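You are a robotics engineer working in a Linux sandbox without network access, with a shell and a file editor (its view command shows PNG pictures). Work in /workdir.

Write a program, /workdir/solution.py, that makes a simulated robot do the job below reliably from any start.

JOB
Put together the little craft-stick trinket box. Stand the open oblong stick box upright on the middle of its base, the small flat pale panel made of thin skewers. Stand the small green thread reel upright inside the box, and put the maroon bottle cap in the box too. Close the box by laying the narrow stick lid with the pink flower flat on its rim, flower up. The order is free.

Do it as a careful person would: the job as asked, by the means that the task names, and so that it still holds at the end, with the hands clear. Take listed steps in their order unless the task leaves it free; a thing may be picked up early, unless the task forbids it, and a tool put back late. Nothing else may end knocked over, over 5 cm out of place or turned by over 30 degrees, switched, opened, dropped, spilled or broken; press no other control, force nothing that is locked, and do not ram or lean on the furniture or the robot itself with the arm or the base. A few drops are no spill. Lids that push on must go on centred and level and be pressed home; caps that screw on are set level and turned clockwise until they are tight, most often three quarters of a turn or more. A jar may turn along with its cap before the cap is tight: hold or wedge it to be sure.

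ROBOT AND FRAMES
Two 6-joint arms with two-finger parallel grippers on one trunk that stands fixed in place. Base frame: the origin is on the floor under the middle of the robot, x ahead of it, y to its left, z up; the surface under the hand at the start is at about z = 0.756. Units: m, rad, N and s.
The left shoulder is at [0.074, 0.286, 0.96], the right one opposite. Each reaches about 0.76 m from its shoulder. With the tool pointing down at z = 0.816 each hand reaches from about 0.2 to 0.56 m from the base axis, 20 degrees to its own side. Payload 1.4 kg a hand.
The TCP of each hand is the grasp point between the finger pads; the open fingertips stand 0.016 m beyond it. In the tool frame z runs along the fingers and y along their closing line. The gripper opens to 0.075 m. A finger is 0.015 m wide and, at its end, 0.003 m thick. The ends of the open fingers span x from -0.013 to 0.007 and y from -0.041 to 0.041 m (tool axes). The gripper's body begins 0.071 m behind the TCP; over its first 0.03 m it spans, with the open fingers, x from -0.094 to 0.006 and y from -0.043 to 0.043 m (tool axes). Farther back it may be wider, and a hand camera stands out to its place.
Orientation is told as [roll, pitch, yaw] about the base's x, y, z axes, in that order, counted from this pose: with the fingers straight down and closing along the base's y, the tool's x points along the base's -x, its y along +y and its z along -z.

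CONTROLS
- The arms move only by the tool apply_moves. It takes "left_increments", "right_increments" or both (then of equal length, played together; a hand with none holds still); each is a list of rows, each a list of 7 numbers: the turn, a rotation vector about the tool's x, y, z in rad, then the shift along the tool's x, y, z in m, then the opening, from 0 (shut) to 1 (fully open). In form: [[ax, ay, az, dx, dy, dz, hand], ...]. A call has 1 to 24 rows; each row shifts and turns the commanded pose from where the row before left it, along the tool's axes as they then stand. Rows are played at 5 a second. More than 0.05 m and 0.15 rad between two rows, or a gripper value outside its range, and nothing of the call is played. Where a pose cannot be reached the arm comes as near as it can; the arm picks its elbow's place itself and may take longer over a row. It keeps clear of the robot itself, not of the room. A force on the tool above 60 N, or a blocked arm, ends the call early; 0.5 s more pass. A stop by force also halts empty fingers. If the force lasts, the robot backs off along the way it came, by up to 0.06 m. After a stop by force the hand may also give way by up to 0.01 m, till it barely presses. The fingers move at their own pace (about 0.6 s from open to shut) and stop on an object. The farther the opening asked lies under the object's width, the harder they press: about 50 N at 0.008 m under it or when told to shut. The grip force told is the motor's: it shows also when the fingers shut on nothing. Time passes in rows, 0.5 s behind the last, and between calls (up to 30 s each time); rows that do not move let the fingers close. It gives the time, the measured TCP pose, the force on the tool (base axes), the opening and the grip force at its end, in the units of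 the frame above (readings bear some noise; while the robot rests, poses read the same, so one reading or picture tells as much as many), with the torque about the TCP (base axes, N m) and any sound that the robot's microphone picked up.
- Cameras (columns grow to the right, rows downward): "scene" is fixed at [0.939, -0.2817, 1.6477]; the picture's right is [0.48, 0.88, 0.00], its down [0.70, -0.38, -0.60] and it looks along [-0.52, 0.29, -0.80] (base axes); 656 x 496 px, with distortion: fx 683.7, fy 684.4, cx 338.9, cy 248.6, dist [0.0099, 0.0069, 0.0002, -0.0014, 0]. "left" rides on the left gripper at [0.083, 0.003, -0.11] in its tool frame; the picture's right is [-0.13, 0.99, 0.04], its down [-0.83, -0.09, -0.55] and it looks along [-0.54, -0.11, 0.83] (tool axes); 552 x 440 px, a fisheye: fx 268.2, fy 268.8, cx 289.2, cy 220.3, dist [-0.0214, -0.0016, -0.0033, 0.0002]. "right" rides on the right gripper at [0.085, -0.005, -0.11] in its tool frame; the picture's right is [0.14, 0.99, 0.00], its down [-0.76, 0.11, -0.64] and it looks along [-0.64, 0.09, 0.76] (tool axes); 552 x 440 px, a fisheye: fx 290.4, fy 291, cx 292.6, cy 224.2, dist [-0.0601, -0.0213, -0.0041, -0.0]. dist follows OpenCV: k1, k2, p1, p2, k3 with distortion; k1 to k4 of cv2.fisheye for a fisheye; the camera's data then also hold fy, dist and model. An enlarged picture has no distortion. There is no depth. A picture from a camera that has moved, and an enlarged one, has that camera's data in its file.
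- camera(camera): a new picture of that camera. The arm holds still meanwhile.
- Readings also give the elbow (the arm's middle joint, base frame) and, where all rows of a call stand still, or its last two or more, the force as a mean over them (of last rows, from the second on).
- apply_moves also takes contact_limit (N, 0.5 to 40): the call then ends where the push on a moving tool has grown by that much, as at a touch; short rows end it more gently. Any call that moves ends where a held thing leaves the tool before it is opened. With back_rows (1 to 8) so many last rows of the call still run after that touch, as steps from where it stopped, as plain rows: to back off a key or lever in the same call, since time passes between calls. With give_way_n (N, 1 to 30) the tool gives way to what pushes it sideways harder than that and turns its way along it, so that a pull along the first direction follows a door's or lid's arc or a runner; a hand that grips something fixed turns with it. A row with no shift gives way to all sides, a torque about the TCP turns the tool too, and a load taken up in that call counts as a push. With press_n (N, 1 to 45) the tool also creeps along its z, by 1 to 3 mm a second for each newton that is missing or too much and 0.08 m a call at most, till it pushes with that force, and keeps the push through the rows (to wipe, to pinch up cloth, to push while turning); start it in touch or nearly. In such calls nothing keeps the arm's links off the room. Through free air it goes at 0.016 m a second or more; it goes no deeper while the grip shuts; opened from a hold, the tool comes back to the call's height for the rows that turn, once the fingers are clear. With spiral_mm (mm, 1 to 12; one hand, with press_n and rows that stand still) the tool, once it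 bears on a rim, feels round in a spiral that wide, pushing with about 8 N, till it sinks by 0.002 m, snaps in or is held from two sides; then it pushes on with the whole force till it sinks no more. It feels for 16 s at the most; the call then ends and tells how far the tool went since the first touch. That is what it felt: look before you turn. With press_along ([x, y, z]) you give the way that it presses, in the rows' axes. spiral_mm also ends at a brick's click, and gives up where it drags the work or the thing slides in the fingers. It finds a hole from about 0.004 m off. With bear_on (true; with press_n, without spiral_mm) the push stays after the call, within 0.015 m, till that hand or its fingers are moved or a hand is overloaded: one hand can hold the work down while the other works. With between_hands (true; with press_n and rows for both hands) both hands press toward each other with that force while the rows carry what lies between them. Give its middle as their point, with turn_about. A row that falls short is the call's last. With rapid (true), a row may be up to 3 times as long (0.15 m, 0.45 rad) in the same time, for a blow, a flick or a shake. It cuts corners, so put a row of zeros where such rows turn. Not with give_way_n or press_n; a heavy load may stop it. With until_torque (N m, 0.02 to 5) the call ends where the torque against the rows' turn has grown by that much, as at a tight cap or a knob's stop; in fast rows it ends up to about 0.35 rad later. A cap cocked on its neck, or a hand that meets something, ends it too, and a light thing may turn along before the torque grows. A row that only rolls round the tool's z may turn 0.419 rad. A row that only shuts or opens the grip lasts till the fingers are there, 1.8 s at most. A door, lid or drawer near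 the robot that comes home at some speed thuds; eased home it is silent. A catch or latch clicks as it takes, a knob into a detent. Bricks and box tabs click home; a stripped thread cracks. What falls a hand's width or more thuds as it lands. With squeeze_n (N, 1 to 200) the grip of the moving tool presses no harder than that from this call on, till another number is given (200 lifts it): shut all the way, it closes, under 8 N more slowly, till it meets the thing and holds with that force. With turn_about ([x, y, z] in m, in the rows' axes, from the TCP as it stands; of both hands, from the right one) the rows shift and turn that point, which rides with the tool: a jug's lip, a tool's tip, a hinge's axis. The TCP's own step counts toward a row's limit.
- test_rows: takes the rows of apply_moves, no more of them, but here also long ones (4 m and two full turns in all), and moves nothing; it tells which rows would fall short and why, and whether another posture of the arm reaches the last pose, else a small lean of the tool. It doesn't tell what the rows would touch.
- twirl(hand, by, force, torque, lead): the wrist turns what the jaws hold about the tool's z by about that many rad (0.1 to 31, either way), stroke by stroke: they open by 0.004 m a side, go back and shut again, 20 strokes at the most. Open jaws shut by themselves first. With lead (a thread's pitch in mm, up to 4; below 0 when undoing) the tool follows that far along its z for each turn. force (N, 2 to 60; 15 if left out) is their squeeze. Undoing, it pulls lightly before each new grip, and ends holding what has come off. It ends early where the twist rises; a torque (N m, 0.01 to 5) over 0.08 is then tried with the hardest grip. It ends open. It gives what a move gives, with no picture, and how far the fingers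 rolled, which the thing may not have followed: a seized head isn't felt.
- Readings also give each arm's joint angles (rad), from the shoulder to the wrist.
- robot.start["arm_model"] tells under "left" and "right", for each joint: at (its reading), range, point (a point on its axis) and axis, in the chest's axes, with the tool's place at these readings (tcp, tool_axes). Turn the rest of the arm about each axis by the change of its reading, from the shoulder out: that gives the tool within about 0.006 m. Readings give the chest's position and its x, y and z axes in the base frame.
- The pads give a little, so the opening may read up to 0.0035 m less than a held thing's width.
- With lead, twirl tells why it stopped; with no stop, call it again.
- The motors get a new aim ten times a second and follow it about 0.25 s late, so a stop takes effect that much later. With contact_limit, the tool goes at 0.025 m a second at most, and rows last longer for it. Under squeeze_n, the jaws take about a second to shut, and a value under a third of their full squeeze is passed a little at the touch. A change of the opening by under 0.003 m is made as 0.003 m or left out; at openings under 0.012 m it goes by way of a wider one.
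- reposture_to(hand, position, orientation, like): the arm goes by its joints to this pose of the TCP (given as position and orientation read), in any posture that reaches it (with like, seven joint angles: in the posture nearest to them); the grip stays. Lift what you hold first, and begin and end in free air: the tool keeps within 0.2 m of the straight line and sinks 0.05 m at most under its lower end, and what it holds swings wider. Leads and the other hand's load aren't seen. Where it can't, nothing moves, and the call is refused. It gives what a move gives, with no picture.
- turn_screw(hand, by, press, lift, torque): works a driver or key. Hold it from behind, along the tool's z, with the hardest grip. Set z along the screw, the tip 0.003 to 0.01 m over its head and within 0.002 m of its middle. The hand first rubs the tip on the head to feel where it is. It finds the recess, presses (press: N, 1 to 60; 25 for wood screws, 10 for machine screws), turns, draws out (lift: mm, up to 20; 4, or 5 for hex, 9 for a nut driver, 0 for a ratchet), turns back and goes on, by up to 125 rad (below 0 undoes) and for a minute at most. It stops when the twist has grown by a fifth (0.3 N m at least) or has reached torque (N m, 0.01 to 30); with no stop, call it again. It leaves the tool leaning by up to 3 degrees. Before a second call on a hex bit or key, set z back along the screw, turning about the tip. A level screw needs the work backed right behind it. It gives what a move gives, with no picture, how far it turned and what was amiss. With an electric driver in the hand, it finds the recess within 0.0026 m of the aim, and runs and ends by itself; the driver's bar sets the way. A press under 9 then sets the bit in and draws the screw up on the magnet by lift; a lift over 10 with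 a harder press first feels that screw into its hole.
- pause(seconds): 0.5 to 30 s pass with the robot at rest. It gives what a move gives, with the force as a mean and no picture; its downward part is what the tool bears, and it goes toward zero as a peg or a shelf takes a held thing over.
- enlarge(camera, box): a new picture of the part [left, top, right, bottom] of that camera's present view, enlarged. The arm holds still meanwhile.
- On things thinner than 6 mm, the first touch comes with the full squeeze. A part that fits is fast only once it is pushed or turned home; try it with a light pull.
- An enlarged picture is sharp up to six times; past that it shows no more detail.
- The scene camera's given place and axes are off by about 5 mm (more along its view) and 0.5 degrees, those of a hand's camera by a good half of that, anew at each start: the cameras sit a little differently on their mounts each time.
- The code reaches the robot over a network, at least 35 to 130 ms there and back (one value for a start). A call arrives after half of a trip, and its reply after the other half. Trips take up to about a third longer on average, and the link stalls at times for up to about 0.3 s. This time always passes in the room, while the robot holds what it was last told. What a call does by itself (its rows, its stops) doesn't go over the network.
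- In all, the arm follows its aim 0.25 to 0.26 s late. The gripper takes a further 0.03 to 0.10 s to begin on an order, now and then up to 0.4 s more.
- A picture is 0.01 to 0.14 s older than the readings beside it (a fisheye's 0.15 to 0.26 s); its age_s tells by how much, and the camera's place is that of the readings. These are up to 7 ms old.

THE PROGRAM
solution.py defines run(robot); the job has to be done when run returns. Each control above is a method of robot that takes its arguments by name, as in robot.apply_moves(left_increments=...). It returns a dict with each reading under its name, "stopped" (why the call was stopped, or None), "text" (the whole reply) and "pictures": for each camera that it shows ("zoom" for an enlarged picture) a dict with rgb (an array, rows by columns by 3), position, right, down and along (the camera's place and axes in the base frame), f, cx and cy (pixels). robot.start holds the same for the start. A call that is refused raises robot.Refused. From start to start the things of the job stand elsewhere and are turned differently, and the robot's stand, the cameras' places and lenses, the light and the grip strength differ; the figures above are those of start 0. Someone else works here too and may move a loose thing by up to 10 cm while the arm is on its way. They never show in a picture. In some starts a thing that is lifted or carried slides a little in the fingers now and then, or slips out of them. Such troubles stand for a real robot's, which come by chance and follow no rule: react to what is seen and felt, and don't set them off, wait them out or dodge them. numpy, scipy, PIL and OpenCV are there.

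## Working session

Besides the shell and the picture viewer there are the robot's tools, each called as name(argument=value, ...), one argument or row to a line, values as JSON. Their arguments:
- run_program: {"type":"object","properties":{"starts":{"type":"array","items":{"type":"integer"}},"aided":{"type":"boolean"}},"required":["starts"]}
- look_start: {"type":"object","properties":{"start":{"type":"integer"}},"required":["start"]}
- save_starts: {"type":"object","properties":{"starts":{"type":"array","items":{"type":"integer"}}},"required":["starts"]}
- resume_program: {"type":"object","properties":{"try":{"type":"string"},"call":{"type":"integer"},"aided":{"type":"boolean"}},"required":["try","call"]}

Start 0 reads:
clock: 0.0
left_position: [0.2656, 0.0592, 1.0236]
left_orientation: [-0.017, -0.002, -0.003]
left_contact_force: [-0.1, -0.2, 0.1]
left_wrist_torque: [0.01, 0.01, 0.01]
left_finger_gap: 0.075
left_finger_force: 0.0
left_joint angles: [0.763, 0.295, 0.0, 1.311, 1.522, 1.56, 0.759]
left_elbow: [0.1299, 0.233, 1.213]
right_position: [0.2447, -0.4835, 0.9915]
right_orientation: [-0.012, 0.001, -0.004]
right_contact_force: [0.8, 0.9, -1.0]
right_wrist_torque: [0.0, -0.04, -0.01]
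right_finger_gap: 0.075
right_finger_force: 0.0
right_joint angles: [-0.67, 0.075, 0.0, 1.703, 1.358, 1.581, -0.667]
right_elbow: [0.0909, -0.325, 1.2231]
chest position: [-0.0, -0.0, 0.96]
chest axes: [[1.0, 0.0, 0.0], [0.0, 1.0, 0.0], [0.0, 0.0, 1.0]]
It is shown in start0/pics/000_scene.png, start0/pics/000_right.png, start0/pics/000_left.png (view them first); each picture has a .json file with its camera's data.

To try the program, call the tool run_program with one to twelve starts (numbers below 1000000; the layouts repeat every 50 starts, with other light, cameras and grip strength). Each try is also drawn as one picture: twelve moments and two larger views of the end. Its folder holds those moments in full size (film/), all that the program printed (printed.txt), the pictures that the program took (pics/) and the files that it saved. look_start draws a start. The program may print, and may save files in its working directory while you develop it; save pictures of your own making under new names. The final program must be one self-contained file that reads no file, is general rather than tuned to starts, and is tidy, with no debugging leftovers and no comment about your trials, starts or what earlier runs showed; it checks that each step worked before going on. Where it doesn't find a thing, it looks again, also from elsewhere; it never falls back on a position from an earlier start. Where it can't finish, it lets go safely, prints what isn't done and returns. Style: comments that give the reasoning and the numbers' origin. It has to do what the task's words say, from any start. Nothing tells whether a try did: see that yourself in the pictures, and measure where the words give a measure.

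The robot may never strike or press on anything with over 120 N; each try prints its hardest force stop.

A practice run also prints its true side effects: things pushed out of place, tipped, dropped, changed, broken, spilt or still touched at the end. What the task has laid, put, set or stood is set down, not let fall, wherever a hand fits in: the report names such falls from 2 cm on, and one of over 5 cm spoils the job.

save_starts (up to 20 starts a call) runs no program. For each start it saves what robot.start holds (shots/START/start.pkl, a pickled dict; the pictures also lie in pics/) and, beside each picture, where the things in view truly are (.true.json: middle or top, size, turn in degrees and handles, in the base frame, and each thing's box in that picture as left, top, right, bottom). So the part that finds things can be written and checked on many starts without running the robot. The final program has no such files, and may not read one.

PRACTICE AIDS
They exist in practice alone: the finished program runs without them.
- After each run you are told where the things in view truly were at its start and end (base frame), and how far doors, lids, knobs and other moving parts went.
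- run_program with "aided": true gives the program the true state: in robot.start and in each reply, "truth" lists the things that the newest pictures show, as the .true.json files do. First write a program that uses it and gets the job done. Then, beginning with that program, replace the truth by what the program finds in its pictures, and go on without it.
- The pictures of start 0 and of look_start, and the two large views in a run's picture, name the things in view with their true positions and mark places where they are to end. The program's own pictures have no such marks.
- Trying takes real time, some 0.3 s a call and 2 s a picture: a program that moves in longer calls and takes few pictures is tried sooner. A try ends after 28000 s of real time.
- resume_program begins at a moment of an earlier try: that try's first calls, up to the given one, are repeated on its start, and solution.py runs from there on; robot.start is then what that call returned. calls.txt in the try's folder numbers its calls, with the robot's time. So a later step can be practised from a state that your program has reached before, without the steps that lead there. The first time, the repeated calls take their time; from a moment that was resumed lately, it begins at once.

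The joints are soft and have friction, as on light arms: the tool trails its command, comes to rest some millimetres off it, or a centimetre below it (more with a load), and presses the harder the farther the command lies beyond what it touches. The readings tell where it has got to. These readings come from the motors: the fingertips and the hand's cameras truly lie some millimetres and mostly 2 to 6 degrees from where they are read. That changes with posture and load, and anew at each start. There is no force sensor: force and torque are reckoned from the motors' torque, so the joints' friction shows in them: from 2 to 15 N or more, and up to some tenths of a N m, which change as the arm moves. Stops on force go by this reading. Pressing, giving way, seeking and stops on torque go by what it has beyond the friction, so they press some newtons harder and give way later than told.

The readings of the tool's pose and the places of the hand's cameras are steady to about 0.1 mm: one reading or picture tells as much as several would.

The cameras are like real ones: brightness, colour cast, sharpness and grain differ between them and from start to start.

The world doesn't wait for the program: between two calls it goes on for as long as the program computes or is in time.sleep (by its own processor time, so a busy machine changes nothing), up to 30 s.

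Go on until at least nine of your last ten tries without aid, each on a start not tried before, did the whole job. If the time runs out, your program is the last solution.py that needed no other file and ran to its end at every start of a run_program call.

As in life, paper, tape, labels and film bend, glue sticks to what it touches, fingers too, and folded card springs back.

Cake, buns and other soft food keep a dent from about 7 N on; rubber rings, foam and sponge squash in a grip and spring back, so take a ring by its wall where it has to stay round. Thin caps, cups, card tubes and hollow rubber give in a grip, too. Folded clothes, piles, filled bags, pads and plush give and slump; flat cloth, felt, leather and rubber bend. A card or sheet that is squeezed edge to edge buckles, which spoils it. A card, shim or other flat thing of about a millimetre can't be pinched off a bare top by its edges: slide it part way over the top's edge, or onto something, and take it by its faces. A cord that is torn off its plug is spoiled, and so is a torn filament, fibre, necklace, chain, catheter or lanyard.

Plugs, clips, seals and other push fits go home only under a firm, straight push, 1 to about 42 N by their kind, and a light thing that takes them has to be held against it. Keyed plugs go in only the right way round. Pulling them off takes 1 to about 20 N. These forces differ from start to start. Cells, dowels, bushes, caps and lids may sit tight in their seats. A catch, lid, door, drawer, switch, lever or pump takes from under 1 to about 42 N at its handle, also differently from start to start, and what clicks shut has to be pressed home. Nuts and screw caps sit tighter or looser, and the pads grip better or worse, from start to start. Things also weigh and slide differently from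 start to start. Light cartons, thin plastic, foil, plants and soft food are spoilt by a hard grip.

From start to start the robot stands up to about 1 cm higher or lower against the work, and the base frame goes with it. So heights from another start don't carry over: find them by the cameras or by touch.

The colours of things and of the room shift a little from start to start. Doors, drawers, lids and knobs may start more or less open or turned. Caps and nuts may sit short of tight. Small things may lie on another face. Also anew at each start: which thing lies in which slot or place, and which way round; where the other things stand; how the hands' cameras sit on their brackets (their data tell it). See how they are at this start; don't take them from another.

```bash
cd /workdir; ls -laR . | head -50; cat start0/pics/*.json; nproc; python3 -c "import cv2, scipy, numpy; print(cv2.__version__, scipy.__version__, numpy.__version__)"; pip list 2>/dev/null
```

```text
.:
total 16
drwxr-xr-x  4 agent agent 4096 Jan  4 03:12 .
drwxr-xr-x 22 root  root  4096 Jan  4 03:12 ..
drwxr-xr-x  2 agent agent 4096 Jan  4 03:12 pics
drwxr-xr-x  3 agent agent 4096 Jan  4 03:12 start0

./pics:
total 8
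drwxr-xr-x 2 agent agent 4096 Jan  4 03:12 .
drwxr-xr-x 4 agent agent 4096 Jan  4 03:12 ..

./start0:
total 12
drwxr-xr-x 3 agent agent 4096 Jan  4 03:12 .
drwxr-xr-x 4 agent agent 4096 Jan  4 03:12 ..
drwxr-xr-x 2 agent agent 4096 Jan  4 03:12 pics

./start0/pics:
total 1264
drwxr-xr-x 2 agent agent   4096 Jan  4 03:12 .
drwxr-xr-x 3 agent agent   4096 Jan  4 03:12 ..
-rw-r--r-- 1 agent agent    278 Jan  1  1970 000_left.json
-rw-r--r-- 1 agent agent 382252 Jan  1  1970 000_left.png
-rw-r--r-- 1 agent agent    272 Jan  1  1970 000_right.json
-rw-r--r-- 1 agent agent 360987 Jan  1  1970 000_right.png
-rw-r--r-- 1 agent agent    275 Jan  1  1970 000_scene.json
-rw-r--r-- 1 agent agent 521858 Jan  1  1970 000_scene.png
{"position": [0.1825, 0.0632, 1.1344], "right": [0.1371, 0.9888, -0.0576], "down": [0.8274, -0.0824, 0.5556], "along": [0.5446, -0.1238, -0.8295], "f": 268.2, "cx": 289.2, "cy": 220.3, "fy": 268.8, "dist": [-0.0214, -0.0016, -0.0033, 0.0002], "model": "fisheye", "age_s": 0.261}{"position": [0.1596, -0.4857, 1.1021], "right": [-0.136, 0.9906, -0.011], "down": [0.7579, 0.1111, 0.6428], "along": [0.638, 0.0791, -0.7659], "f": 290.4, "cx": 292.6, "cy": 224.2, "fy": 291.0, "dist": [-0.0601, -0.0213, -0.0041, -0.0], "model": "fisheye", "age_s": 0.18}{"position": [0.939, -0.2817, 1.6477], "right": [0.4784, 0.8782, 0.0], "down": [0.7046, -0.3838, -0.5969], "along": [-0.5241, 0.2855, -0.8023], "f": 683.7, "cx": 338.9, "cy": 248.6, "fy": 684.4, "dist": [0.0099, 0.0069, 0.0002, -0.0014, 0], "model": "radial", "age_s": 0.037}2
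4.12.0 1.16.1 2.3.5
```

View /workdir/start0/pics/000_scene.png

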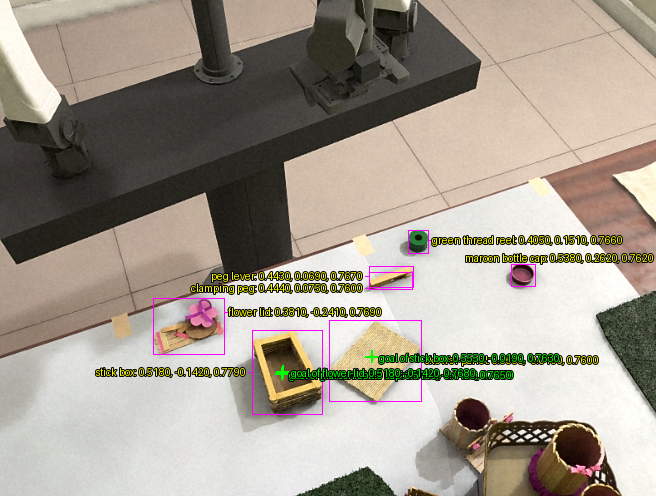

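View /workdir/start0/pics/000_right.png

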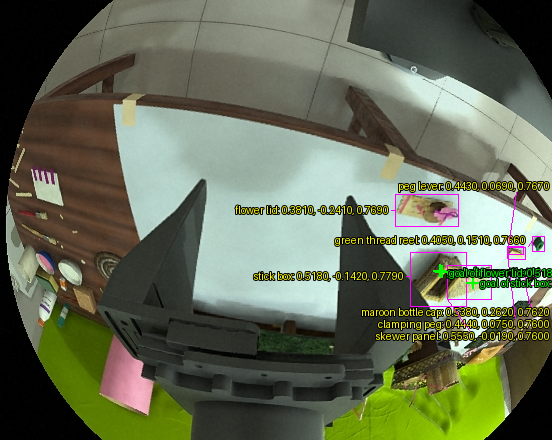

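View /workdir/start0/pics/000_left.png

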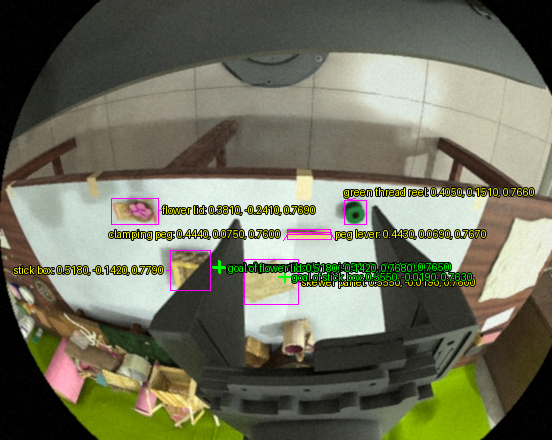

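save_starts(
  starts=[0,1,2,3,4,5,6,7,8,9,10,11,12,13,14,15,16,17,18,19],
)

```text
shots/0: start.pkl, pics/000_scene.true.json, pics/000_right.true.json, pics/000_left.true.json
shots/1: start.pkl, pics/000_scene.true.json, pics/000_right.true.json, pics/000_left.true.json
shots/2: start.pkl, pics/000_scene.true.json, pics/000_right.true.json, pics/000_left.true.json
shots/3: start.pkl, pics/000_scene.true.json, pics/000_right.true.json, pics/000_left.true.json
shots/4: start.pkl, pics/000_scene.true.json, pics/000_right.true.json, pics/000_left.true.json
shots/5: start.pkl, pics/000_scene.true.json, pics/000_right.true.json, pics/000_left.true.json
shots/6: start.pkl, pics/000_scene.true.json, pics/000_right.true.json, pics/000_left.true.json
shots/7: start.pkl, pics/000_scene.true.json, pics/000_right.true.json, pics/000_left.true.json
shots/8: start.pkl, pics/000_scene.true.json, pics/000_right.true.json, pics/000_left.true.json
shots/9: start.pkl, pics/000_scene.true.json, pics/000_right.true.json, pics/000_left.true.json
shots/10: start.pkl, pics/000_scene.true.json, pics/000_right.true.json, pics/000_left.true.json
shots/11: start.pkl, pics/000_scene.true.json, pics/000_right.true.json, pics/000_left.true.json
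shots/12: start.pkl, pics/000_scene.true.json, pics/000_right.true.json, pics/000_left.true.json
shots/13: start.pkl, pics/000_scene.true.json, pics/000_right.true.json, pics/000_left.true.json
shots/14: start.pkl, pics/000_scene.true.json, pics/000_right.true.json, pics/000_left.true.json
shots/15: start.pkl, pics/000_scene.true.json, pics/000_right.true.json, pics/000_left.true.json
shots/16: start.pkl, pics/000_scene.true.json, pics/000_right.true.json, pics/000_left.true.json
shots/17: start.pkl, pics/000_scene.true.json, pics/000_right.true.json, pics/000_left.true.json
shots/18: start.pkl, pics/000_scene.true.json, pics/000_right.true.json, pics/000_left.true.json
shots/19: start.pkl, pics/000_scene.true.json, pics/000_right.true.json, pics/000_left.true.json
```

```bash
cd /workdir; cat shots/0/pics/000_scene.true.json; echo; ls shots/0/pics; python3 -c "
import pickle
s=pickle.load(open('shots/0/start.pkl','rb'))
for k,v in s.items():
    if k=='pictures':
        for c,p in v.items(): print(c,{a:(b if a!='rgb' else b.shape) for a,b in p.items()})
    else: print(k,repr(v))
"
```

```text
{"time_s": 0.0, "things": [{"name": "stick box", "centre": [0.518, -0.142, 0.779], "size": [0.098, 0.071, 0.045], "yaw": -9.0, "tilt": 0, "foot_top_z": [0.756, 0.801], "box": [252, 330, 322, 414]}, {"name": "middle of the skewer panel, across the skewers", "top": [0.555, -0.019, 0.763], "size": [0.12, 0.036], "yaw": -154.0}, {"name": "green thread reel", "centre": [0.405, 0.151, 0.766], "size": [0.032, 0.032, 0.02], "yaw": 107.0, "tilt": 0, "foot_top_z": [0.756, 0.776], "box": [408, 230, 428, 253]}, {"name": "stick box", "top": [0.518, -0.145, 0.765], "size": [0.08, 0.048], "yaw": -5.0}, {"name": "maroon bottle cap", "centre": [0.538, 0.262, 0.762], "size": [0.036, 0.034, 0.012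], "yaw": -120.0, "tilt": 0, "foot_top_z": [0.756, 0.768], "box": [511, 264, 535, 286]}, {"name": "flower lid", "centre": [0.381, -0.241, 0.769], "size": [0.104, 0.054, 0.026], "yaw": 95.0, "tilt": 0, "foot_top_z": [0.756, 0.782], "box": [153, 298, 224, 354]}, {"name": "peg lever", "centre": [0.443, 0.069, 0.767], "handles": [[0.447, 0.106, 0.77]], "moves": "turns", "axis": [-0.99, 0.11, 0.0], "pivot": [0.444, 0.075, 0.763], "now": -0.0, "shut_open": [0.0, 16.0], "box": [369, 266, 413, 287]}, {"name": "clamping peg", "centre": [0.444, 0.075, 0.76], "size": [0.072, 0.01, 0.007], "yaw": -96.0, "tilt": 0, "foot_top_z": [0.756, 0.763], "box": [369, 272, 412, 289]}, {"name": "skewer panel", "centre": [0.555, -0.019, 0.76], "size": [0.088, 0.107, 0.007], "yaw": -154.0, "tilt": 0, "foot_top_z": [0.756, 0.763], "box": [329, 320, 421, 401]}]}
000_left.json
000_left.png
000_left.true.json
000_right.json
000_right.png
000_right.true.json
000_scene.json
000_scene.png
000_scene.true.json
stopped None
text 'clock: 0.0\nleft_position: [0.2656, 0.0592, 1.0236]\nleft_orientation: [-0.017, -0.002, -0.003]\nleft_contact_force: [-0.1, -0.2, 0.1]\nleft_wrist_torque: [0.01, 0.01, 0.01]\nleft_finger_gap: 0.075\nleft_finger_force: 0.0\nleft_joint angles: [0.763, 0.295, 0.0, 1.311, 1.522, 1.56, 0.759]\nleft_elbow: [0.1299, 0.233, 1.213]\nright_position: [0.2447, -0.4835, 0.9915]\nright_orientation: [-0.012, 0.001, -0.004]\nright_contact_force: [0.8, 0.9, -1.0]\nright_wrist_torque: [0.0, -0.04, -0.01]\nright_finger_gap: 0.075\nright_finger_force: 0.0\nright_joint angles: [-0.67, 0.075, 0.0, 1.703, 1.358, 1.581, -0.667]\nright_elbow: [0.0909, -0.325, 1.2231]\nchest position: [-0.0, -0.0, 0.96]\nchest axes: [[1.0, 0.0, 0.0], [0.0, 1.0, 0.0], [0.0, 0.0, 1.0]]'
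clock 0.0
left_position [0.2656, 0.0592, 1.0236]
left_orientation [-0.017, -0.002, -0.003]
left_contact_force [-0.1, -0.2, 0.1]
left_wrist_torque [0.01, 0.01, 0.01]
left_finger_gap 0.075
left_finger_force 0.0
left_joint angles [0.763, 0.295, 0.0, 1.311, 1.522, 1.56, 0.759]
left_elbow [0.1299, 0.233, 1.213]
right_position [0.2447, -0.4835, 0.9915]
right_orientation [-0.012, 0.001, -0.004]
right_contact_force [0.8, 0.9, -1.0]
right_wrist_torque [0.0, -0.04, -0.01]
right_finger_gap 0.075
right_finger_force 0.0
right_joint angles [-0.67, 0.075, 0.0, 1.703, 1.358, 1.581, -0.667]
right_elbow [0.0909, -0.325, 1.2231]
chest position [-0.0, -0.0, 0.96]
chest axes [[1.0, 0.0, 0.0], [0.0, 1.0, 0.0], [0.0, 0.0, 1.0]]
scene {'position': array([ 0.939 , -0.2817,  1.6477]), 'right': array([0.4784, 0.8782, 0.    ]), 'down': array([ 0.7046, -0.3838, -0.5969]), 'along': array([-0.5241,  0.2855, -0.8023]), 'f': 683.7, 'cx': 338.9, 'cy': 248.6, 'fy': 684.4, 'dist': array([ 0.0099,  0.0069,  0.0002, -0.0014,  0.    ]), 'model': 'radial', 'age_s': 0.037, 'rgb': (496, 656, 3)}
right {'position': array([ 0.1596, -0.4857,  1.1021]), 'right': array([-0.136 ,  0.9906, -0.011 ]), 'down': array([0.7579, 0.1111, 0.6428]), 'along': array([ 0.638 ,  0.0791, -0.7659]), 'f': 290.4, 'cx': 292.6, 'cy': 224.2, 'fy': 291.0, 'dist': array([-0.0601, -0.0213, -0.0041, -0.    ]), 'model': 'fisheye', 'age_s': 0.18, 'rgb': (440, 552, 3)}
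left {'position': array([0.1825, 0.0632, 1.1344]), 'right': array([ 0.1371,  0.9888, -0.0576]), 'down': array([ 0.8274, -0.0824,  0.5556]), 'along': array([ 0.5446, -0.1238, -0.8295]), 'f': 268.2, 'cx': 289.2, 'cy': 220.3, 'fy': 268.8, 'dist': array([-0.0214, -0.0016, -0.0033,  0.0002]), 'model': 'fisheye', 'age_s': 0.261, 'rgb': (440, 552, 3)}
arm_model {'left': {'at': [0.76271, 0.29514, 0.0, 1.31144, 1.52158, 1.55998, 0.75904], 'range': [[-2.58309, 3.01942], [-1.53589, 2.05949], [0.0, 0.0], [0.03491, 3.05433], [-1.53589, 1.53589], [0.03491, 3.10669], [-2.05949, 2.05949]], 'point': [[0.06, 0.3, -0.0409], [0.0744, 0.2862, 0.0], [0.0744, 0.2862, 0.0], [0.13, 0.2331, 0.2526], [0.3085, 0.0625, 0.3038], [0.3378, 0.0345, 0.2303], [0.3093, 0.0612, 0.1945]], 'axis': [[0.0, 0.0, -1.0], [0.6909, 0.723, 0.0], [0.0, 0.0, 0.0], [0.6909, 0.723, 0.0], [0.6909, 0.723, 0.0], [0.7229, -0.6908, 0.0135], [-0.0023, 0.0171, 0.9999]], 'slides': [False, False, False, False, False, False, False], 'tcp': [0.2656, 0.0591, 0.0634], 'tool_axes': [[-1.0, 0.0037, -0.0024], [0.0038, 0.9998, -0.0171], [0.0023, -0.0171, -0.9999]]}, 'right': {'at': [-0.67056, 0.07505, 0.0, 1.70327, 1.35734, 1.58127, -0.66672], 'range': [[-2.58309, 3.01942], [-1.53589, 2.05949], [0.0, 0.0], [0.03491, 3.05433], [-1.53589, 1.53589], [0.03491, 3.10669], [-2.05949, 2.05949]], 'point': [[0.06, -0.3, -0.0409], [0.0757, -0.3124, 0.0], [0.0757, -0.3124, 0.0], [0.0912, -0.3247, 0.2633], [0.2887, -0.4813, 0.2715], [0.32, -0.5062, 0.1977], [0.289, -0.4821, 0.1622]], 'axis': [[0.0, 0.0, 1.0], [0.6214, 0.7835, 0.0], [0.0, 0.0, 0.0], [0.6214, 0.7835, 0.0], [0.6214, 0.7835, 0.0], [-0.7835, 0.6214, -0.006], [-0.0019, -0.0119, -0.9999]], 'slides': [False, False, False, False, False, False, False], 'tcp': [0.2447, -0.4835, 0.0313], 'tool_axes':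 [[-1.0, 0.0038, 0.0018], [0.0038, 0.9999, -0.0119], [-0.0019, -0.0119, -0.9999]]}}
```

save_starts(
  starts=[20,21,22,23,24,25,26,27,28,29],
)

```text
shots/20: start.pkl, pics/000_scene.true.json, pics/000_right.true.json, pics/000_left.true.json
shots/21: start.pkl, pics/000_scene.true.json, pics/000_right.true.json, pics/000_left.true.json
shots/22: start.pkl, pics/000_scene.true.json, pics/000_right.true.json, pics/000_left.true.json
shots/23: start.pkl, pics/000_scene.true.json, pics/000_right.true.json, pics/000_left.true.json
shots/24: start.pkl, pics/000_scene.true.json, pics/000_right.true.json, pics/000_left.true.json
shots/25: start.pkl, pics/000_scene.true.json, pics/000_right.true.json, pics/000_left.true.json
shots/26: start.pkl, pics/000_scene.true.json, pics/000_right.true.json, pics/000_left.true.json
shots/27: start.pkl, pics/000_scene.true.json, pics/000_right.true.json, pics/000_left.true.json
shots/28: start.pkl, pics/000_scene.true.json, pics/000_right.true.json, pics/000_left.true.json
shots/29: start.pkl, pics/000_scene.true.json, pics/000_right.true.json, pics/000_left.true.json
```

```bash
cd /workdir; mkdir -p dev; cat > dev/mont.py <<'E'
import pickle,json,numpy as np,cv2
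for b in range(5):
    ims=[]
    for i in range(b*6,b*6+6):
        s=pickle.load(open(f'shots/{i}/start.pkl','rb'))
        im=s['pictures']['scene']['rgb'].copy()
        im=cv2.resize(im,(656,496)) if im.shape[:2]!=(496,656) else im
        cv2.putText(im,str(i),(5,25),0,1,(255,0,0),2)
        ims.append(im)
    m=np.vstack([np.hstack(ims[:3]),np.hstack(ims[3:])])
    cv2.imwrite(f'dev/m{b}.png',m[...,::-1])
for i in range(30):
    s=pickle.load(open(f'shots/{i}/start.pkl','rb'))
    t=json.load(open(f'shots/{i}/pics/000_scene.true.json'))
    print(i,s['pictures']['scene']['rgb'].shape,s['pictures']['scene']['position'],s['pictures']['scene']['f'],s['left_position'],s['right_position'])
    for th in t['things']:
        if 'centre' in th and 'size' in th: print('    ',th['name'][:12].ljust(12),th['centre'],th['size'],th['yaw'],th['tilt'],th['foot_top_z'])
E
python3 dev/mont.py
```

```text
0 (496, 656, 3) [ 0.939  -0.2817  1.6477] 683.7 [0.2656, 0.0592, 1.0236] [0.2447, -0.4835, 0.9915]
     stick box    [0.518, -0.142, 0.779] [0.098, 0.071, 0.045] -9.0 0 [0.756, 0.801]
     green thread [0.405, 0.151, 0.766] [0.032, 0.032, 0.02] 107.0 0 [0.756, 0.776]
     maroon bottl [0.538, 0.262, 0.762] [0.036, 0.034, 0.012] -120.0 0 [0.756, 0.768]
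     flower lid   [0.381, -0.241, 0.769] [0.104, 0.054, 0.026] 95.0 0 [0.756, 0.782]
     clamping peg [0.444, 0.075, 0.76] [0.072, 0.01, 0.007] -96.0 0 [0.756, 0.763]
     skewer panel [0.555, -0.019, 0.76] [0.088, 0.107, 0.007] -154.0 0 [0.756, 0.763]
1 (496, 656, 3) [ 0.7108 -0.7279  1.4878] 697.5 [0.3046, 0.1336, 0.9972] [0.2484, -0.4791, 0.9962]
     stick box    [0.593, -0.148, 0.784] [0.098, 0.071, 0.045] 143.0 0 [0.761, 0.806]
     green thread [0.55, 0.158, 0.771] [0.032, 0.032, 0.02] -18.0 0 [0.761, 0.781]
     maroon bottl [0.454, 0.258, 0.767] [0.036, 0.034, 0.012] -11.0 0 [0.761, 0.773]
     flower lid   [0.433, -0.229, 0.774] [0.104, 0.054, 0.026] 100.0 0 [0.761, 0.787]
     clamping peg [0.433, 0.087, 0.764] [0.072, 0.01, 0.007] -85.0 0 [0.761, 0.768]
     skewer panel [0.534, 0.031, 0.764] [0.088, 0.107, 0.007] 166.0 0 [0.761, 0.768]
2 (496, 656, 3) [0.7862 0.5143 1.3756] 575.4 [0.2657, 0.0664, 1.0047] [0.2343, -0.4916, 1.0035]
     stick box    [0.508, -0.21, 0.79] [0.098, 0.071, 0.045] -155.0 0 [0.768, 0.813]
     green thread [0.582, 0.158, 0.778] [0.032, 0.032, 0.02] 87.0 0 [0.768, 0.788]
     maroon bottl [0.354, 0.205, 0.774] [0.036, 0.034, 0.012] -97.0 0 [0.768, 0.78]
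     flower lid   [0.38, -0.126, 0.781] [0.104, 0.054, 0.026] 126.0 0 [0.768, 0.794]
     clamping peg [0.436, 0.161, 0.771] [0.072, 0.01, 0.007] -90.0 0 [0.768, 0.775]
     skewer panel [0.521, -0.023, 0.771] [0.088, 0.107, 0.007] -154.0 0 [0.768, 0.775]
3 (496, 656, 3) [ 0.9487 -0.3664  1.4343] 630.6 [0.2649, 0.0613, 1.0021] [0.2897, -0.1642, 1.001]
     stick box    [0.598, -0.145, 0.787] [0.098, 0.071, 0.045] -128.0 0 [0.765, 0.81]
     green thread [0.493, 0.164, 0.775] [0.032, 0.032, 0.02] 42.0 0 [0.765, 0.785]
     maroon bottl [0.399, 0.294, 0.771] [0.036, 0.034, 0.012] -178.0 0 [0.765, 0.777]
     flower lid   [0.482, -0.222, 0.778] [0.104, 0.054, 0.026] 77.0 0 [0.765, 0.791]
     clamping peg [0.447, 0.102, 0.768] [0.072, 0.01, 0.007] -84.0 0 [0.765, 0.771]
     skewer panel [0.489, -0.009, 0.768] [0.088, 0.107, 0.007] -13.0 0 [0.765, 0.772]
4 (496, 656, 3) [ 0.499  -0.5993  1.6705] 683.7 [0.2584, 0.0887, 1.0062] [0.2562, -0.4721, 1.0025]
     stick box    [0.487, -0.128, 0.791] [0.098, 0.071, 0.045] -106.0 0 [0.768, 0.813]
     green thread [0.498, 0.162, 0.778] [0.032, 0.032, 0.02] 26.0 0 [0.768, 0.788]
     maroon bottl [0.456, 0.346, 0.774] [0.036, 0.034, 0.012] 108.0 0 [0.768, 0.78]
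     flower lid   [0.339, -0.171, 0.781] [0.104, 0.054, 0.026] -13.0 0 [0.768, 0.794]
     clamping peg [0.366, 0.111, 0.772] [0.072, 0.01, 0.007] -85.0 0 [0.768, 0.775]
     skewer panel [0.52, 0.02, 0.772] [0.088, 0.107, 0.007] -62.0 0 [0.768, 0.775]
5 (496, 656, 3) [0.6581 0.5906 1.4803] 505.4 [0.2721, 0.0298, 1.0014] [0.3222, -0.2265, 1.0006]
     stick box    [0.587, -0.24, 0.787] [0.098, 0.071, 0.045] 121.0 0 [0.764, 0.809]
     green thread [0.49, 0.132, 0.774] [0.032, 0.032, 0.02] 167.0 0 [0.764, 0.784]
     maroon bottl [0.559, 0.258, 0.77] [0.036, 0.034, 0.012] 99.0 0 [0.764, 0.776]
     flower lid   [0.398, -0.248, 0.777] [0.104, 0.054, 0.026] -179.0 0 [0.764, 0.79]
     skewer panel [0.448, -0.091, 0.768] [0.088, 0.107, 0.007] 155.0 0 [0.764, 0.771]
     clamping peg [0.508, 0.052, 0.767] [0.072, 0.01, 0.007] -88.0 0 [0.764, 0.771]
6 (496, 656, 3) [0.6983 0.6252 1.3471] 579.6 [0.2643, 0.07, 0.991] [0.336, -0.2894, 0.992]
     stick box    [0.618, -0.288, 0.778] [0.098, 0.071, 0.045] 180.0 0 [0.755, 0.801]
     green thread [0.579, 0.116, 0.765] [0.032, 0.032, 0.02] 5.0 0 [0.755, 0.775]
     maroon bottl [0.437, 0.201, 0.761] [0.036, 0.034, 0.012] -153.0 0 [0.755, 0.767]
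     flower lid   [0.424, -0.189, 0.769] [0.104, 0.054, 0.026] 12.0 0 [0.755, 0.782]
     clamping peg [0.487, 0.057, 0.759] [0.072, 0.01, 0.007] -90.0 0 [0.755, 0.762]
     skewer panel [0.623, -0.153, 0.759] [0.088, 0.107, 0.007] -15.0 0 [0.755, 0.762]
7 (496, 656, 3) [ 0.8947 -0.6399  1.4753] 618.4 [0.3152, 0.1052, 0.9887] [0.2438, -0.4852, 0.9865]
     stick box    [0.498, -0.201, 0.774] [0.098, 0.071, 0.045] -61.0 0 [0.751, 0.796]
     green thread [0.552, 0.2, 0.761] [0.032, 0.032, 0.02] -28.0 0 [0.751, 0.771]
     maroon bottl [0.547, 0.324, 0.757] [0.036, 0.034, 0.012] -65.0 0 [0.751, 0.763]
     flower lid   [0.369, -0.16, 0.764] [0.104, 0.054, 0.026] 112.0 0 [0.751, 0.777]
     clamping peg [0.433, 0.103, 0.755] [0.072, 0.01, 0.007] -97.0 0 [0.751, 0.758]
     skewer panel [0.513, -0.01, 0.755] [0.088, 0.107, 0.007] 139.0 0 [0.751, 0.758]
8 (496, 656, 3) [ 0.8642 -0.4097  1.5909] 676.9 [0.3006, 0.1459, 0.9941] [0.283, -0.4329, 0.9915]
     stick box    [0.492, -0.031, 0.78] [0.098, 0.071, 0.045] 8.0 0 [0.758, 0.803]
     green thread [0.515, 0.272, 0.768] [0.032, 0.032, 0.02] 75.0 0 [0.758, 0.778]
     maroon bottl [0.475, 0.33, 0.764] [0.036, 0.034, 0.012] 24.0 0 [0.758, 0.77]
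     flower lid   [0.344, -0.008, 0.771] [0.104, 0.054, 0.026] -76.0 0 [0.758, 0.784]
     clamping peg [0.346, 0.249, 0.761] [0.072, 0.01, 0.007] -84.0 0 [0.758, 0.764]
     skewer panel [0.5, 0.082, 0.761] [0.088, 0.107, 0.007] -81.0 0 [0.758, 0.765]
     pen stand wi [0.642, 0.213, 0.799] [0.11, 0.083, 0.084] -136.0 0 [0.758, 0.841]
9 (496, 656, 3) [0.9458 0.0144 1.5287] 625.3 [0.2682, 0.054, 0.9934] [0.3182, -0.2294, 0.9923]
     stick box    [0.572, -0.24, 0.778] [0.098, 0.071, 0.045] 108.0 0 [0.756, 0.801]
     green thread [0.618, 0.102, 0.766] [0.032, 0.032, 0.02] -42.0 0 [0.756, 0.776]
     maroon bottl [0.424, 0.109, 0.762] [0.036, 0.034, 0.012] -67.0 0 [0.756, 0.768]
     flower lid   [0.378, -0.23, 0.769] [0.104, 0.054, 0.026] 148.0 0 [0.756, 0.782]
     clamping peg [0.503, 0.005, 0.759] [0.072, 0.01, 0.007] -95.0 0 [0.756, 0.763]
     skewer panel [0.577, -0.046, 0.759] [0.088, 0.107, 0.007] -167.0 0 [0.756, 0.763]
     wood chip    [0.716, -0.335, 0.834] [0.01, 0.004, 0.002] -120.0 0 [0.833, 0.835]
10 (496, 656, 3) [ 0.3042 -0.6559  1.4282] 670.2 [0.2731, 0.0177, 0.9979] [0.3067, -0.2467, 0.9968]
     stick box    [0.544, -0.258, 0.783] [0.098, 0.071, 0.045] -176.0 0 [0.761, 0.806]
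     green thread [0.511, -0.011, 0.771] [0.032, 0.032, 0.02] 121.0 0 [0.761, 0.781]
     maroon bottl [0.531, 0.135, 0.767] [0.036, 0.034, 0.012] 53.0 0 [0.761, 0.773]
     flower lid   [0.394, -0.203, 0.774] [0.104, 0.054, 0.026] -38.0 0 [0.761, 0.787]
     clamping peg [0.466, 0.005, 0.764] [0.072, 0.01, 0.007] -94.0 0 [0.761, 0.767]
     skewer panel [0.548, -0.118, 0.764] [0.088, 0.107, 0.007] -56.0 0 [0.761, 0.768]
     wood chip    [0.656, -0.331, 0.839] [0.01, 0.004, 0.002] -119.0 0 [0.838, 0.84]
11 (496, 656, 3) [ 0.6479 -0.6651  1.5654] 690.6 [0.3121, 0.116, 0.9941] [0.2652, -0.46, 0.9917]
     stick box    [0.574, -0.125, 0.78] [0.098, 0.071, 0.045] -34.0 0 [0.757, 0.803]
     green thread [0.566, 0.31, 0.767] [0.032, 0.032, 0.02] 74.0 0 [0.757, 0.777]
     maroon bottl [0.479, 0.264, 0.763] [0.036, 0.034, 0.012] -140.0 0 [0.757, 0.769]
     flower lid   [0.436, -0.099, 0.77] [0.104, 0.054, 0.026] 150.0 0 [0.757, 0.784]
     clamping peg [0.423, 0.172, 0.761] [0.072, 0.01, 0.007] -83.0 0 [0.757, 0.764]
     skewer panel [0.524, 0.106, 0.761] [0.088, 0.107, 0.007] 38.0 0 [0.757, 0.764]
12 (496, 656, 3) [0.8825 0.3685 1.6321] 676.9 [0.2818, 0.179, 1.0059] [0.292, -0.4185, 1.0046]
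     stick box    [0.519, -0.017, 0.792] [0.098, 0.071, 0.045] 49.0 0 [0.77, 0.815]
     green thread [0.479, 0.33, 0.78] [0.032, 0.032, 0.02] -138.0 0 [0.77, 0.79]
     maroon bottl [0.336, 0.381, 0.776] [0.036, 0.034, 0.012] -70.0 0 [0.77, 0.782]
     flower lid   [0.403, 0.019, 0.783] [0.104, 0.054, 0.026] -83.0 0 [0.77, 0.796]
     clamping peg [0.409, 0.218, 0.773] [0.072, 0.01, 0.007] -85.0 0 [0.77, 0.777]
     skewer panel [0.528, 0.133, 0.773] [0.088, 0.107, 0.007] -94.0 0 [0.77, 0.777]
13 (496, 656, 3) [0.8995 0.1015 1.4804] 631.1 [0.273, 0.021, 0.9922] [0.3132, -0.2384, 0.9911]
     stick box    [0.494, -0.257, 0.777] [0.098, 0.071, 0.045] -66.0 0 [0.755, 0.8]
     green thread [0.529, 0.025, 0.765] [0.032, 0.032, 0.02] 61.0 0 [0.755, 0.775]
     maroon bottl [0.522, 0.09, 0.761] [0.036, 0.034, 0.012] -72.0 0 [0.755, 0.767]
     flower lid   [0.347, -0.308, 0.768] [0.104, 0.054, 0.026] -139.0 0 [0.755, 0.781]
     clamping peg [0.476, 0.001, 0.758] [0.072, 0.01, 0.007] -95.0 0 [0.755, 0.761]
     skewer panel [0.515, -0.118, 0.758] [0.088, 0.107, 0.007] -105.0 0 [0.755, 0.762]
     wood chip    [0.639, -0.335, 0.833] [0.01, 0.004, 0.002] -120.0 0 [0.832, 0.834]
     pen stand wi [0.668, 0.025, 0.796] [0.11, 0.083, 0.084] -109.0 0 [0.755, 0.838]
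14 (496, 656, 3) [0.8683 0.4027 1.3322] 610.8 [0.2712, -0.0039, 0.9924] [0.266, -0.2911, 0.9905]
     stick box    [0.471, -0.307, 0.777] [0.098, 0.071, 0.045] 139.0 0 [0.754, 0.8]
     green thread [0.483, 0.121, 0.764] [0.032, 0.032, 0.02] 84.0 0 [0.754, 0.774]
     maroon bottl [0.423, 0.147, 0.76] [0.036, 0.034, 0.012] 127.0 0 [0.754, 0.766]
     flower lid   [0.386, -0.157, 0.768] [0.104, 0.054, 0.026] -97.0 0 [0.754, 0.781]
     clamping peg [0.409, -0.018, 0.758] [0.072, 0.01, 0.007] -94.0 0 [0.754, 0.761]
     skewer panel [0.506, -0.139, 0.758] [0.088, 0.107, 0.007] -179.0 0 [0.754, 0.761]
15 (496, 656, 3) [0.9183 0.6184 1.6621] 690.6 [0.2675, 0.0584, 0.99] [0.287, -0.1707, 0.9897]
     stick box    [0.549, -0.16, 0.776] [0.098, 0.071, 0.045] -108.0 0 [0.753, 0.798]
     green thread [0.499, 0.163, 0.763] [0.032, 0.032, 0.02] -6.0 0 [0.753, 0.773]
     maroon bottl [0.373, 0.124, 0.759] [0.036, 0.034, 0.012] 142.0 0 [0.753, 0.765]
     flower lid   [0.377, -0.192, 0.766] [0.104, 0.054, 0.026] 72.0 0 [0.753, 0.779]
     clamping peg [0.423, 0.11, 0.757] [0.072, 0.01, 0.007] -89.0 0 [0.753, 0.76]
     skewer panel [0.562, 0.001, 0.757] [0.088, 0.107, 0.007] -111.0 0 [0.753, 0.76]
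16 (496, 656, 3) [0.9142 0.3017 1.477 ] 591.0 [0.2712, 0.0376, 0.9949] [0.2831, -0.2747, 0.9937]
     stick box    [0.531, -0.302, 0.78] [0.098, 0.071, 0.045] -14.0 0 [0.757, 0.803]
     green thread [0.514, 0.051, 0.767] [0.032, 0.032, 0.02] 107.0 0 [0.757, 0.777]
     maroon bottl [0.541, 0.18, 0.763] [0.036, 0.034, 0.012] -28.0 0 [0.757, 0.769]
     flower lid   [0.377, -0.297, 0.771] [0.104, 0.054, 0.026] 179.0 0 [0.757, 0.784]
     clamping peg [0.454, 0.028, 0.761] [0.072, 0.01, 0.007] -95.0 0 [0.757, 0.764]
     skewer panel [0.555, -0.103, 0.761] [0.088, 0.107, 0.007] -100.0 0 [0.757, 0.764]
17 (496, 656, 3) [ 0.8262 -0.5716  1.527 ] 676.9 [0.2576, 0.0869, 1.0274] [0.2501, -0.4788, 1.0034]
     stick box    [0.569, -0.139, 0.792] [0.098, 0.071, 0.045] 109.0 0 [0.769, 0.814]
     green thread [0.488, 0.15, 0.779] [0.032, 0.032, 0.02] 127.0 0 [0.769, 0.789]
     maroon bottl [0.37, 0.236, 0.775] [0.036, 0.034, 0.012] 3.0 0 [0.769, 0.781]
     flower lid   [0.428, -0.151, 0.782] [0.104, 0.054, 0.026] -160.0 0 [0.769, 0.795]
     skewer panel [0.418, 0.014, 0.773] [0.088, 0.107, 0.007] -155.0 0 [0.769, 0.776]
     clamping peg [0.448, 0.137, 0.773] [0.072, 0.01, 0.007] -87.0 0 [0.769, 0.776]
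18 (496, 656, 3) [ 0.9317 -0.4873  1.5415] 616.6 [0.2707, 0.0406, 0.9937] [0.2286, -0.4972, 1.0196]
     stick box    [0.498, -0.254, 0.779] [0.098, 0.071, 0.045] 159.0 0 [0.757, 0.802]
     green thread [0.575, 0.193, 0.767] [0.032, 0.032, 0.02] -16.0 0 [0.757, 0.777]
     maroon bottl [0.375, 0.202, 0.763] [0.036, 0.034, 0.012] -54.0 0 [0.757, 0.769]
     flower lid   [0.438, -0.126, 0.77] [0.104, 0.054, 0.026] -18.0 0 [0.757, 0.783]
     clamping peg [0.446, 0.113, 0.76] [0.072, 0.01, 0.007] -88.0 0 [0.757, 0.763]
     skewer panel [0.579, 0.001, 0.76] [0.088, 0.107, 0.007] 91.0 0 [0.757, 0.764]
19 (496, 656, 3) [0.9287 0.3462 1.5782] 646.3 [0.2955, 0.1522, 0.9938] [0.2713, -0.4557, 0.9912]
     stick box    [0.473, -0.152, 0.78] [0.098, 0.071, 0.045] -21.0 0 [0.757, 0.802]
     green thread [0.4, 0.302, 0.767] [0.032, 0.032, 0.02] -80.0 0 [0.757, 0.777]
     maroon bottl [0.366, 0.365, 0.763] [0.036, 0.034, 0.012] 132.0 0 [0.757, 0.769]
     flower lid   [0.407, -0.037, 0.77] [0.104, 0.054, 0.026] -139.0 0 [0.757, 0.783]
     clamping peg [0.433, 0.208, 0.76] [0.072, 0.01, 0.007] -85.0 0 [0.757, 0.764]
     skewer panel [0.523, 0.16, 0.761] [0.088, 0.107, 0.007] -15.0 0 [0.757, 0.764]
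20 (496, 656, 3) [ 0.9016 -0.2663  1.5562] 675.3 [0.2684, 0.054, 0.9906] [0.3314, -0.2952, 1.017]
     stick box    [0.604, -0.273, 0.776] [0.098, 0.071, 0.045] -163.0 0 [0.753, 0.798]
     green thread [0.511, -0.033, 0.763] [0.032, 0.032, 0.02] 1.0 0 [0.753, 0.773]
     maroon bottl [0.59, 0.078, 0.759] [0.036, 0.034, 0.012] -74.0 0 [0.753, 0.765]
     flower lid   [0.492, -0.249, 0.766] [0.104, 0.054, 0.026] 81.0 0 [0.753, 0.779]
     clamping peg [0.449, -0.011, 0.757] [0.072, 0.01, 0.007] -87.0 0 [0.753, 0.76]
     skewer panel [0.626, -0.085, 0.757] [0.088, 0.107, 0.007] -40.0 0 [0.753, 0.76]
21 (496, 656, 3) [ 0.5659 -0.9361  1.8927] 704.4 [0.2719, 0.0305, 1.0072] [0.2083, -0.5138, 1.0063]
     stick box    [0.553, -0.316, 0.792] [0.098, 0.071, 0.045] 65.0 0 [0.77, 0.815]
     green thread [0.448, 0.121, 0.78] [0.032, 0.032, 0.02] 24.0 0 [0.77, 0.79]
     maroon bottl [0.527, 0.288, 0.776] [0.036, 0.034, 0.012] 171.0 0 [0.77, 0.782]
     flower lid   [0.367, -0.226, 0.783] [0.104, 0.054, 0.026] 0.0 0 [0.77, 0.796]
     clamping peg [0.468, 0.024, 0.773] [0.072, 0.01, 0.007] -94.0 0 [0.77, 0.776]
     skewer panel [0.502, -0.088, 0.773] [0.088, 0.107, 0.007] 80.0 0 [0.77, 0.777]
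22 (496, 656, 3) [0.9271 0.0513 1.4164] 623.7 [0.2716, 0.0067, 1.0001] [0.2741, -0.2823, 0.9992]
     stick box    [0.446, -0.333, 0.786] [0.098, 0.071, 0.045] 20.0 0 [0.764, 0.809]
     green thread [0.508, 0.017, 0.774] [0.032, 0.032, 0.02] -152.0 0 [0.764, 0.784]
     maroon bottl [0.323, 0.007, 0.77] [0.036, 0.034, 0.012] 106.0 0 [0.764, 0.776]
     flower lid   [0.33, -0.223, 0.777] [0.104, 0.054, 0.026] 83.0 0 [0.764, 0.79]
     clamping peg [0.368, -0.016, 0.767] [0.072, 0.01, 0.007] -96.0 0 [0.764, 0.77]
     skewer panel [0.458, -0.11, 0.767] [0.088, 0.107, 0.007] -141.0 0 [0.764, 0.771]
     wood chip    [0.638, -0.321, 0.842] [0.01, 0.004, 0.002] -121.0 0 [0.841, 0.843]
23 (496, 656, 3) [1.0124 0.7643 1.6386] 676.9 [0.2671, 0.0604, 0.9925] [0.2264, -0.5031, 0.9908]
     stick box    [0.581, -0.257, 0.778] [0.098, 0.071, 0.045] -138.0 0 [0.755, 0.801]
     green thread [0.603, 0.115, 0.765] [0.032, 0.032, 0.02] -145.0 0 [0.755, 0.775]
     maroon bottl [0.583, 0.272, 0.761] [0.036, 0.034, 0.012] 77.0 0 [0.755, 0.767]
     flower lid   [0.443, -0.236, 0.768] [0.104, 0.054, 0.026] 15.0 0 [0.755, 0.782]
     clamping peg [0.496, 0.06, 0.759] [0.072, 0.01, 0.007] -91.0 0 [0.755, 0.762]
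     skewer panel [0.565, -0.063, 0.759] [0.088, 0.107, 0.007] 164.0 0 [0.755, 0.762]
24 (496, 656, 3) [ 0.9214 -0.5804  1.3082] 683.7 [0.2715, 0.0079, 0.9889] [0.3437, -0.3077, 0.9873]
     stick box    [0.475, -0.325, 0.773] [0.098, 0.071, 0.045] -17.0 0 [0.751, 0.796]
     green thread [0.526, 0.015, 0.761] [0.032, 0.032, 0.02] 100.0 0 [0.751, 0.771]
     maroon bottl [0.508, 0.137, 0.757] [0.036, 0.034, 0.012] 155.0 0 [0.751, 0.763]
     flower lid   [0.355, -0.304, 0.764] [0.104, 0.054, 0.026] 114.0 0 [0.751, 0.777]
     clamping peg [0.411, -0.059, 0.754] [0.072, 0.01, 0.007] -91.0 0 [0.751, 0.758]
     skewer panel [0.578, -0.171, 0.754] [0.088, 0.107, 0.007] -133.0 0 [0.751, 0.758]
     wood chip    [0.705, -0.294, 0.829] [0.01, 0.004, 0.002] -116.0 0 [0.828, 0.83]
25 (496, 656, 3) [0.9321 0.3771 1.429 ] 598.6 [0.2657, 0.0651, 1.0056] [0.2291, -0.4966, 1.0048]
     stick box    [0.577, -0.199, 0.791] [0.098, 0.071, 0.045] 12.0 0 [0.769, 0.814]
     green thread [0.584, 0.185, 0.779] [0.032, 0.032, 0.02] -167.0 0 [0.769, 0.789]
     maroon bottl [0.42, 0.158, 0.775] [0.036, 0.034, 0.012] 82.0 0 [0.769, 0.781]
     flower lid   [0.387, -0.279, 0.782] [0.104, 0.054, 0.026] -31.0 0 [0.769, 0.795]
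     clamping peg [0.452, 0.043, 0.772] [0.072, 0.01, 0.007] -93.0 0 [0.769, 0.776]
     skewer panel [0.603, -0.074, 0.772] [0.088, 0.107, 0.007] -103.0 0 [0.769, 0.776]
26 (496, 656, 3) [ 0.7864 -0.6026  1.5184] 670.2 [0.3095, 0.1265, 0.9957] [0.267, -0.4546, 0.9938]
     stick box    [0.521, -0.101, 0.781] [0.098, 0.071, 0.045] 179.0 0 [0.759, 0.804]
     green thread [0.519, 0.221, 0.769] [0.032, 0.032, 0.02] 117.0 0 [0.759, 0.779]
     maroon bottl [0.414, 0.316, 0.765] [0.036, 0.034, 0.012] -161.0 0 [0.759, 0.771]
     flower lid   [0.356, -0.042, 0.772] [0.104, 0.054, 0.026] 127.0 0 [0.759, 0.785]
     clamping peg [0.351, 0.158, 0.762] [0.072, 0.01, 0.007] -86.0 0 [0.759, 0.766]
     skewer panel [0.518, 0.033, 0.762] [0.088, 0.107, 0.007] 170.0 0 [0.759, 0.766]
     pen stand wi [0.646, 0.145, 0.801] [0.11, 0.083, 0.084] -139.0 0 [0.759, 0.842]
     braided stic [0.732, 0.197, 0.886] [0.066, 0.066, 0.099] -74.0 0 [0.836, 0.935]
27 (496, 656, 3) [0.7543 0.4881 1.4391] 587.6 [0.2727, 0.0231, 0.9921] [0.2828, -0.2749, 0.9905]
     stick box    [0.571, -0.28, 0.777] [0.098, 0.071, 0.045] -118.0 0 [0.755, 0.8]
     green thread [0.548, 0.007, 0.765] [0.032, 0.032, 0.02] -29.0 0 [0.755, 0.775]
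     maroon bottl [0.447, 0.173, 0.761] [0.036, 0.034, 0.012] -57.0 0 [0.755, 0.767]
     flower lid   [0.384, -0.288, 0.768] [0.104, 0.054, 0.026] 13.0 0 [0.755, 0.781]
     clamping peg [0.496, 0.01, 0.758] [0.072, 0.01, 0.007] -93.0 0 [0.755, 0.761]
     skewer panel [0.479, -0.113, 0.758] [0.088, 0.107, 0.007] 16.0 0 [0.755, 0.762]
28 (496, 656, 3) [0.8817 0.3875 1.6208] 690.6 [0.3178, 0.2355, 0.9994] [0.2832, -0.433, 0.9969]
     stick box    [0.591, -0.014, 0.785] [0.098, 0.071, 0.045] -166.0 0 [0.762, 0.808]
     green thread [0.539, 0.265, 0.772] [0.032, 0.032, 0.02] -51.0 0 [0.762, 0.782]
     maroon bottl [0.504, 0.348, 0.768] [0.036, 0.034, 0.012] -8.0 0 [0.762, 0.774]
     flower lid   [0.412, -0.074, 0.775] [0.104, 0.054, 0.026] -114.0 0 [0.762, 0.789]
     clamping peg [0.45, 0.209, 0.766] [0.072, 0.01, 0.007] -93.0 0 [0.762, 0.769]
     skewer panel [0.558, 0.134, 0.766] [0.088, 0.107, 0.007] 9.0 0 [0.762, 0.769]
29 (496, 656, 3) [0.8651 0.0241 1.5331] 607.5 [0.2723, -0.0016, 1.0004] [0.324, -0.2933, 0.9982]
     stick box    [0.463, -0.297, 0.785] [0.098, 0.071, 0.045] 86.0 0 [0.762, 0.807]
     green thread [0.488, -0.068, 0.772] [0.032, 0.032, 0.02] -78.0 0 [0.762, 0.782]
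     maroon bottl [0.539, 0.101, 0.768] [0.036, 0.034, 0.012] -151.0 0 [0.762, 0.774]
     flower lid   [0.306, -0.195, 0.775] [0.104, 0.054, 0.026] 125.0 0 [0.762, 0.788]
     clamping peg [0.377, -0.057, 0.765] [0.072, 0.01, 0.007] -94.0 0 [0.762, 0.769]
     skewer panel [0.439, -0.162, 0.765] [0.088, 0.107, 0.007] -94.0 0 [0.762, 0.769]
     wood chip    [0.661, -0.291, 0.84] [0.01, 0.004, 0.002] -119.0 0 [0.839, 0.841]
```

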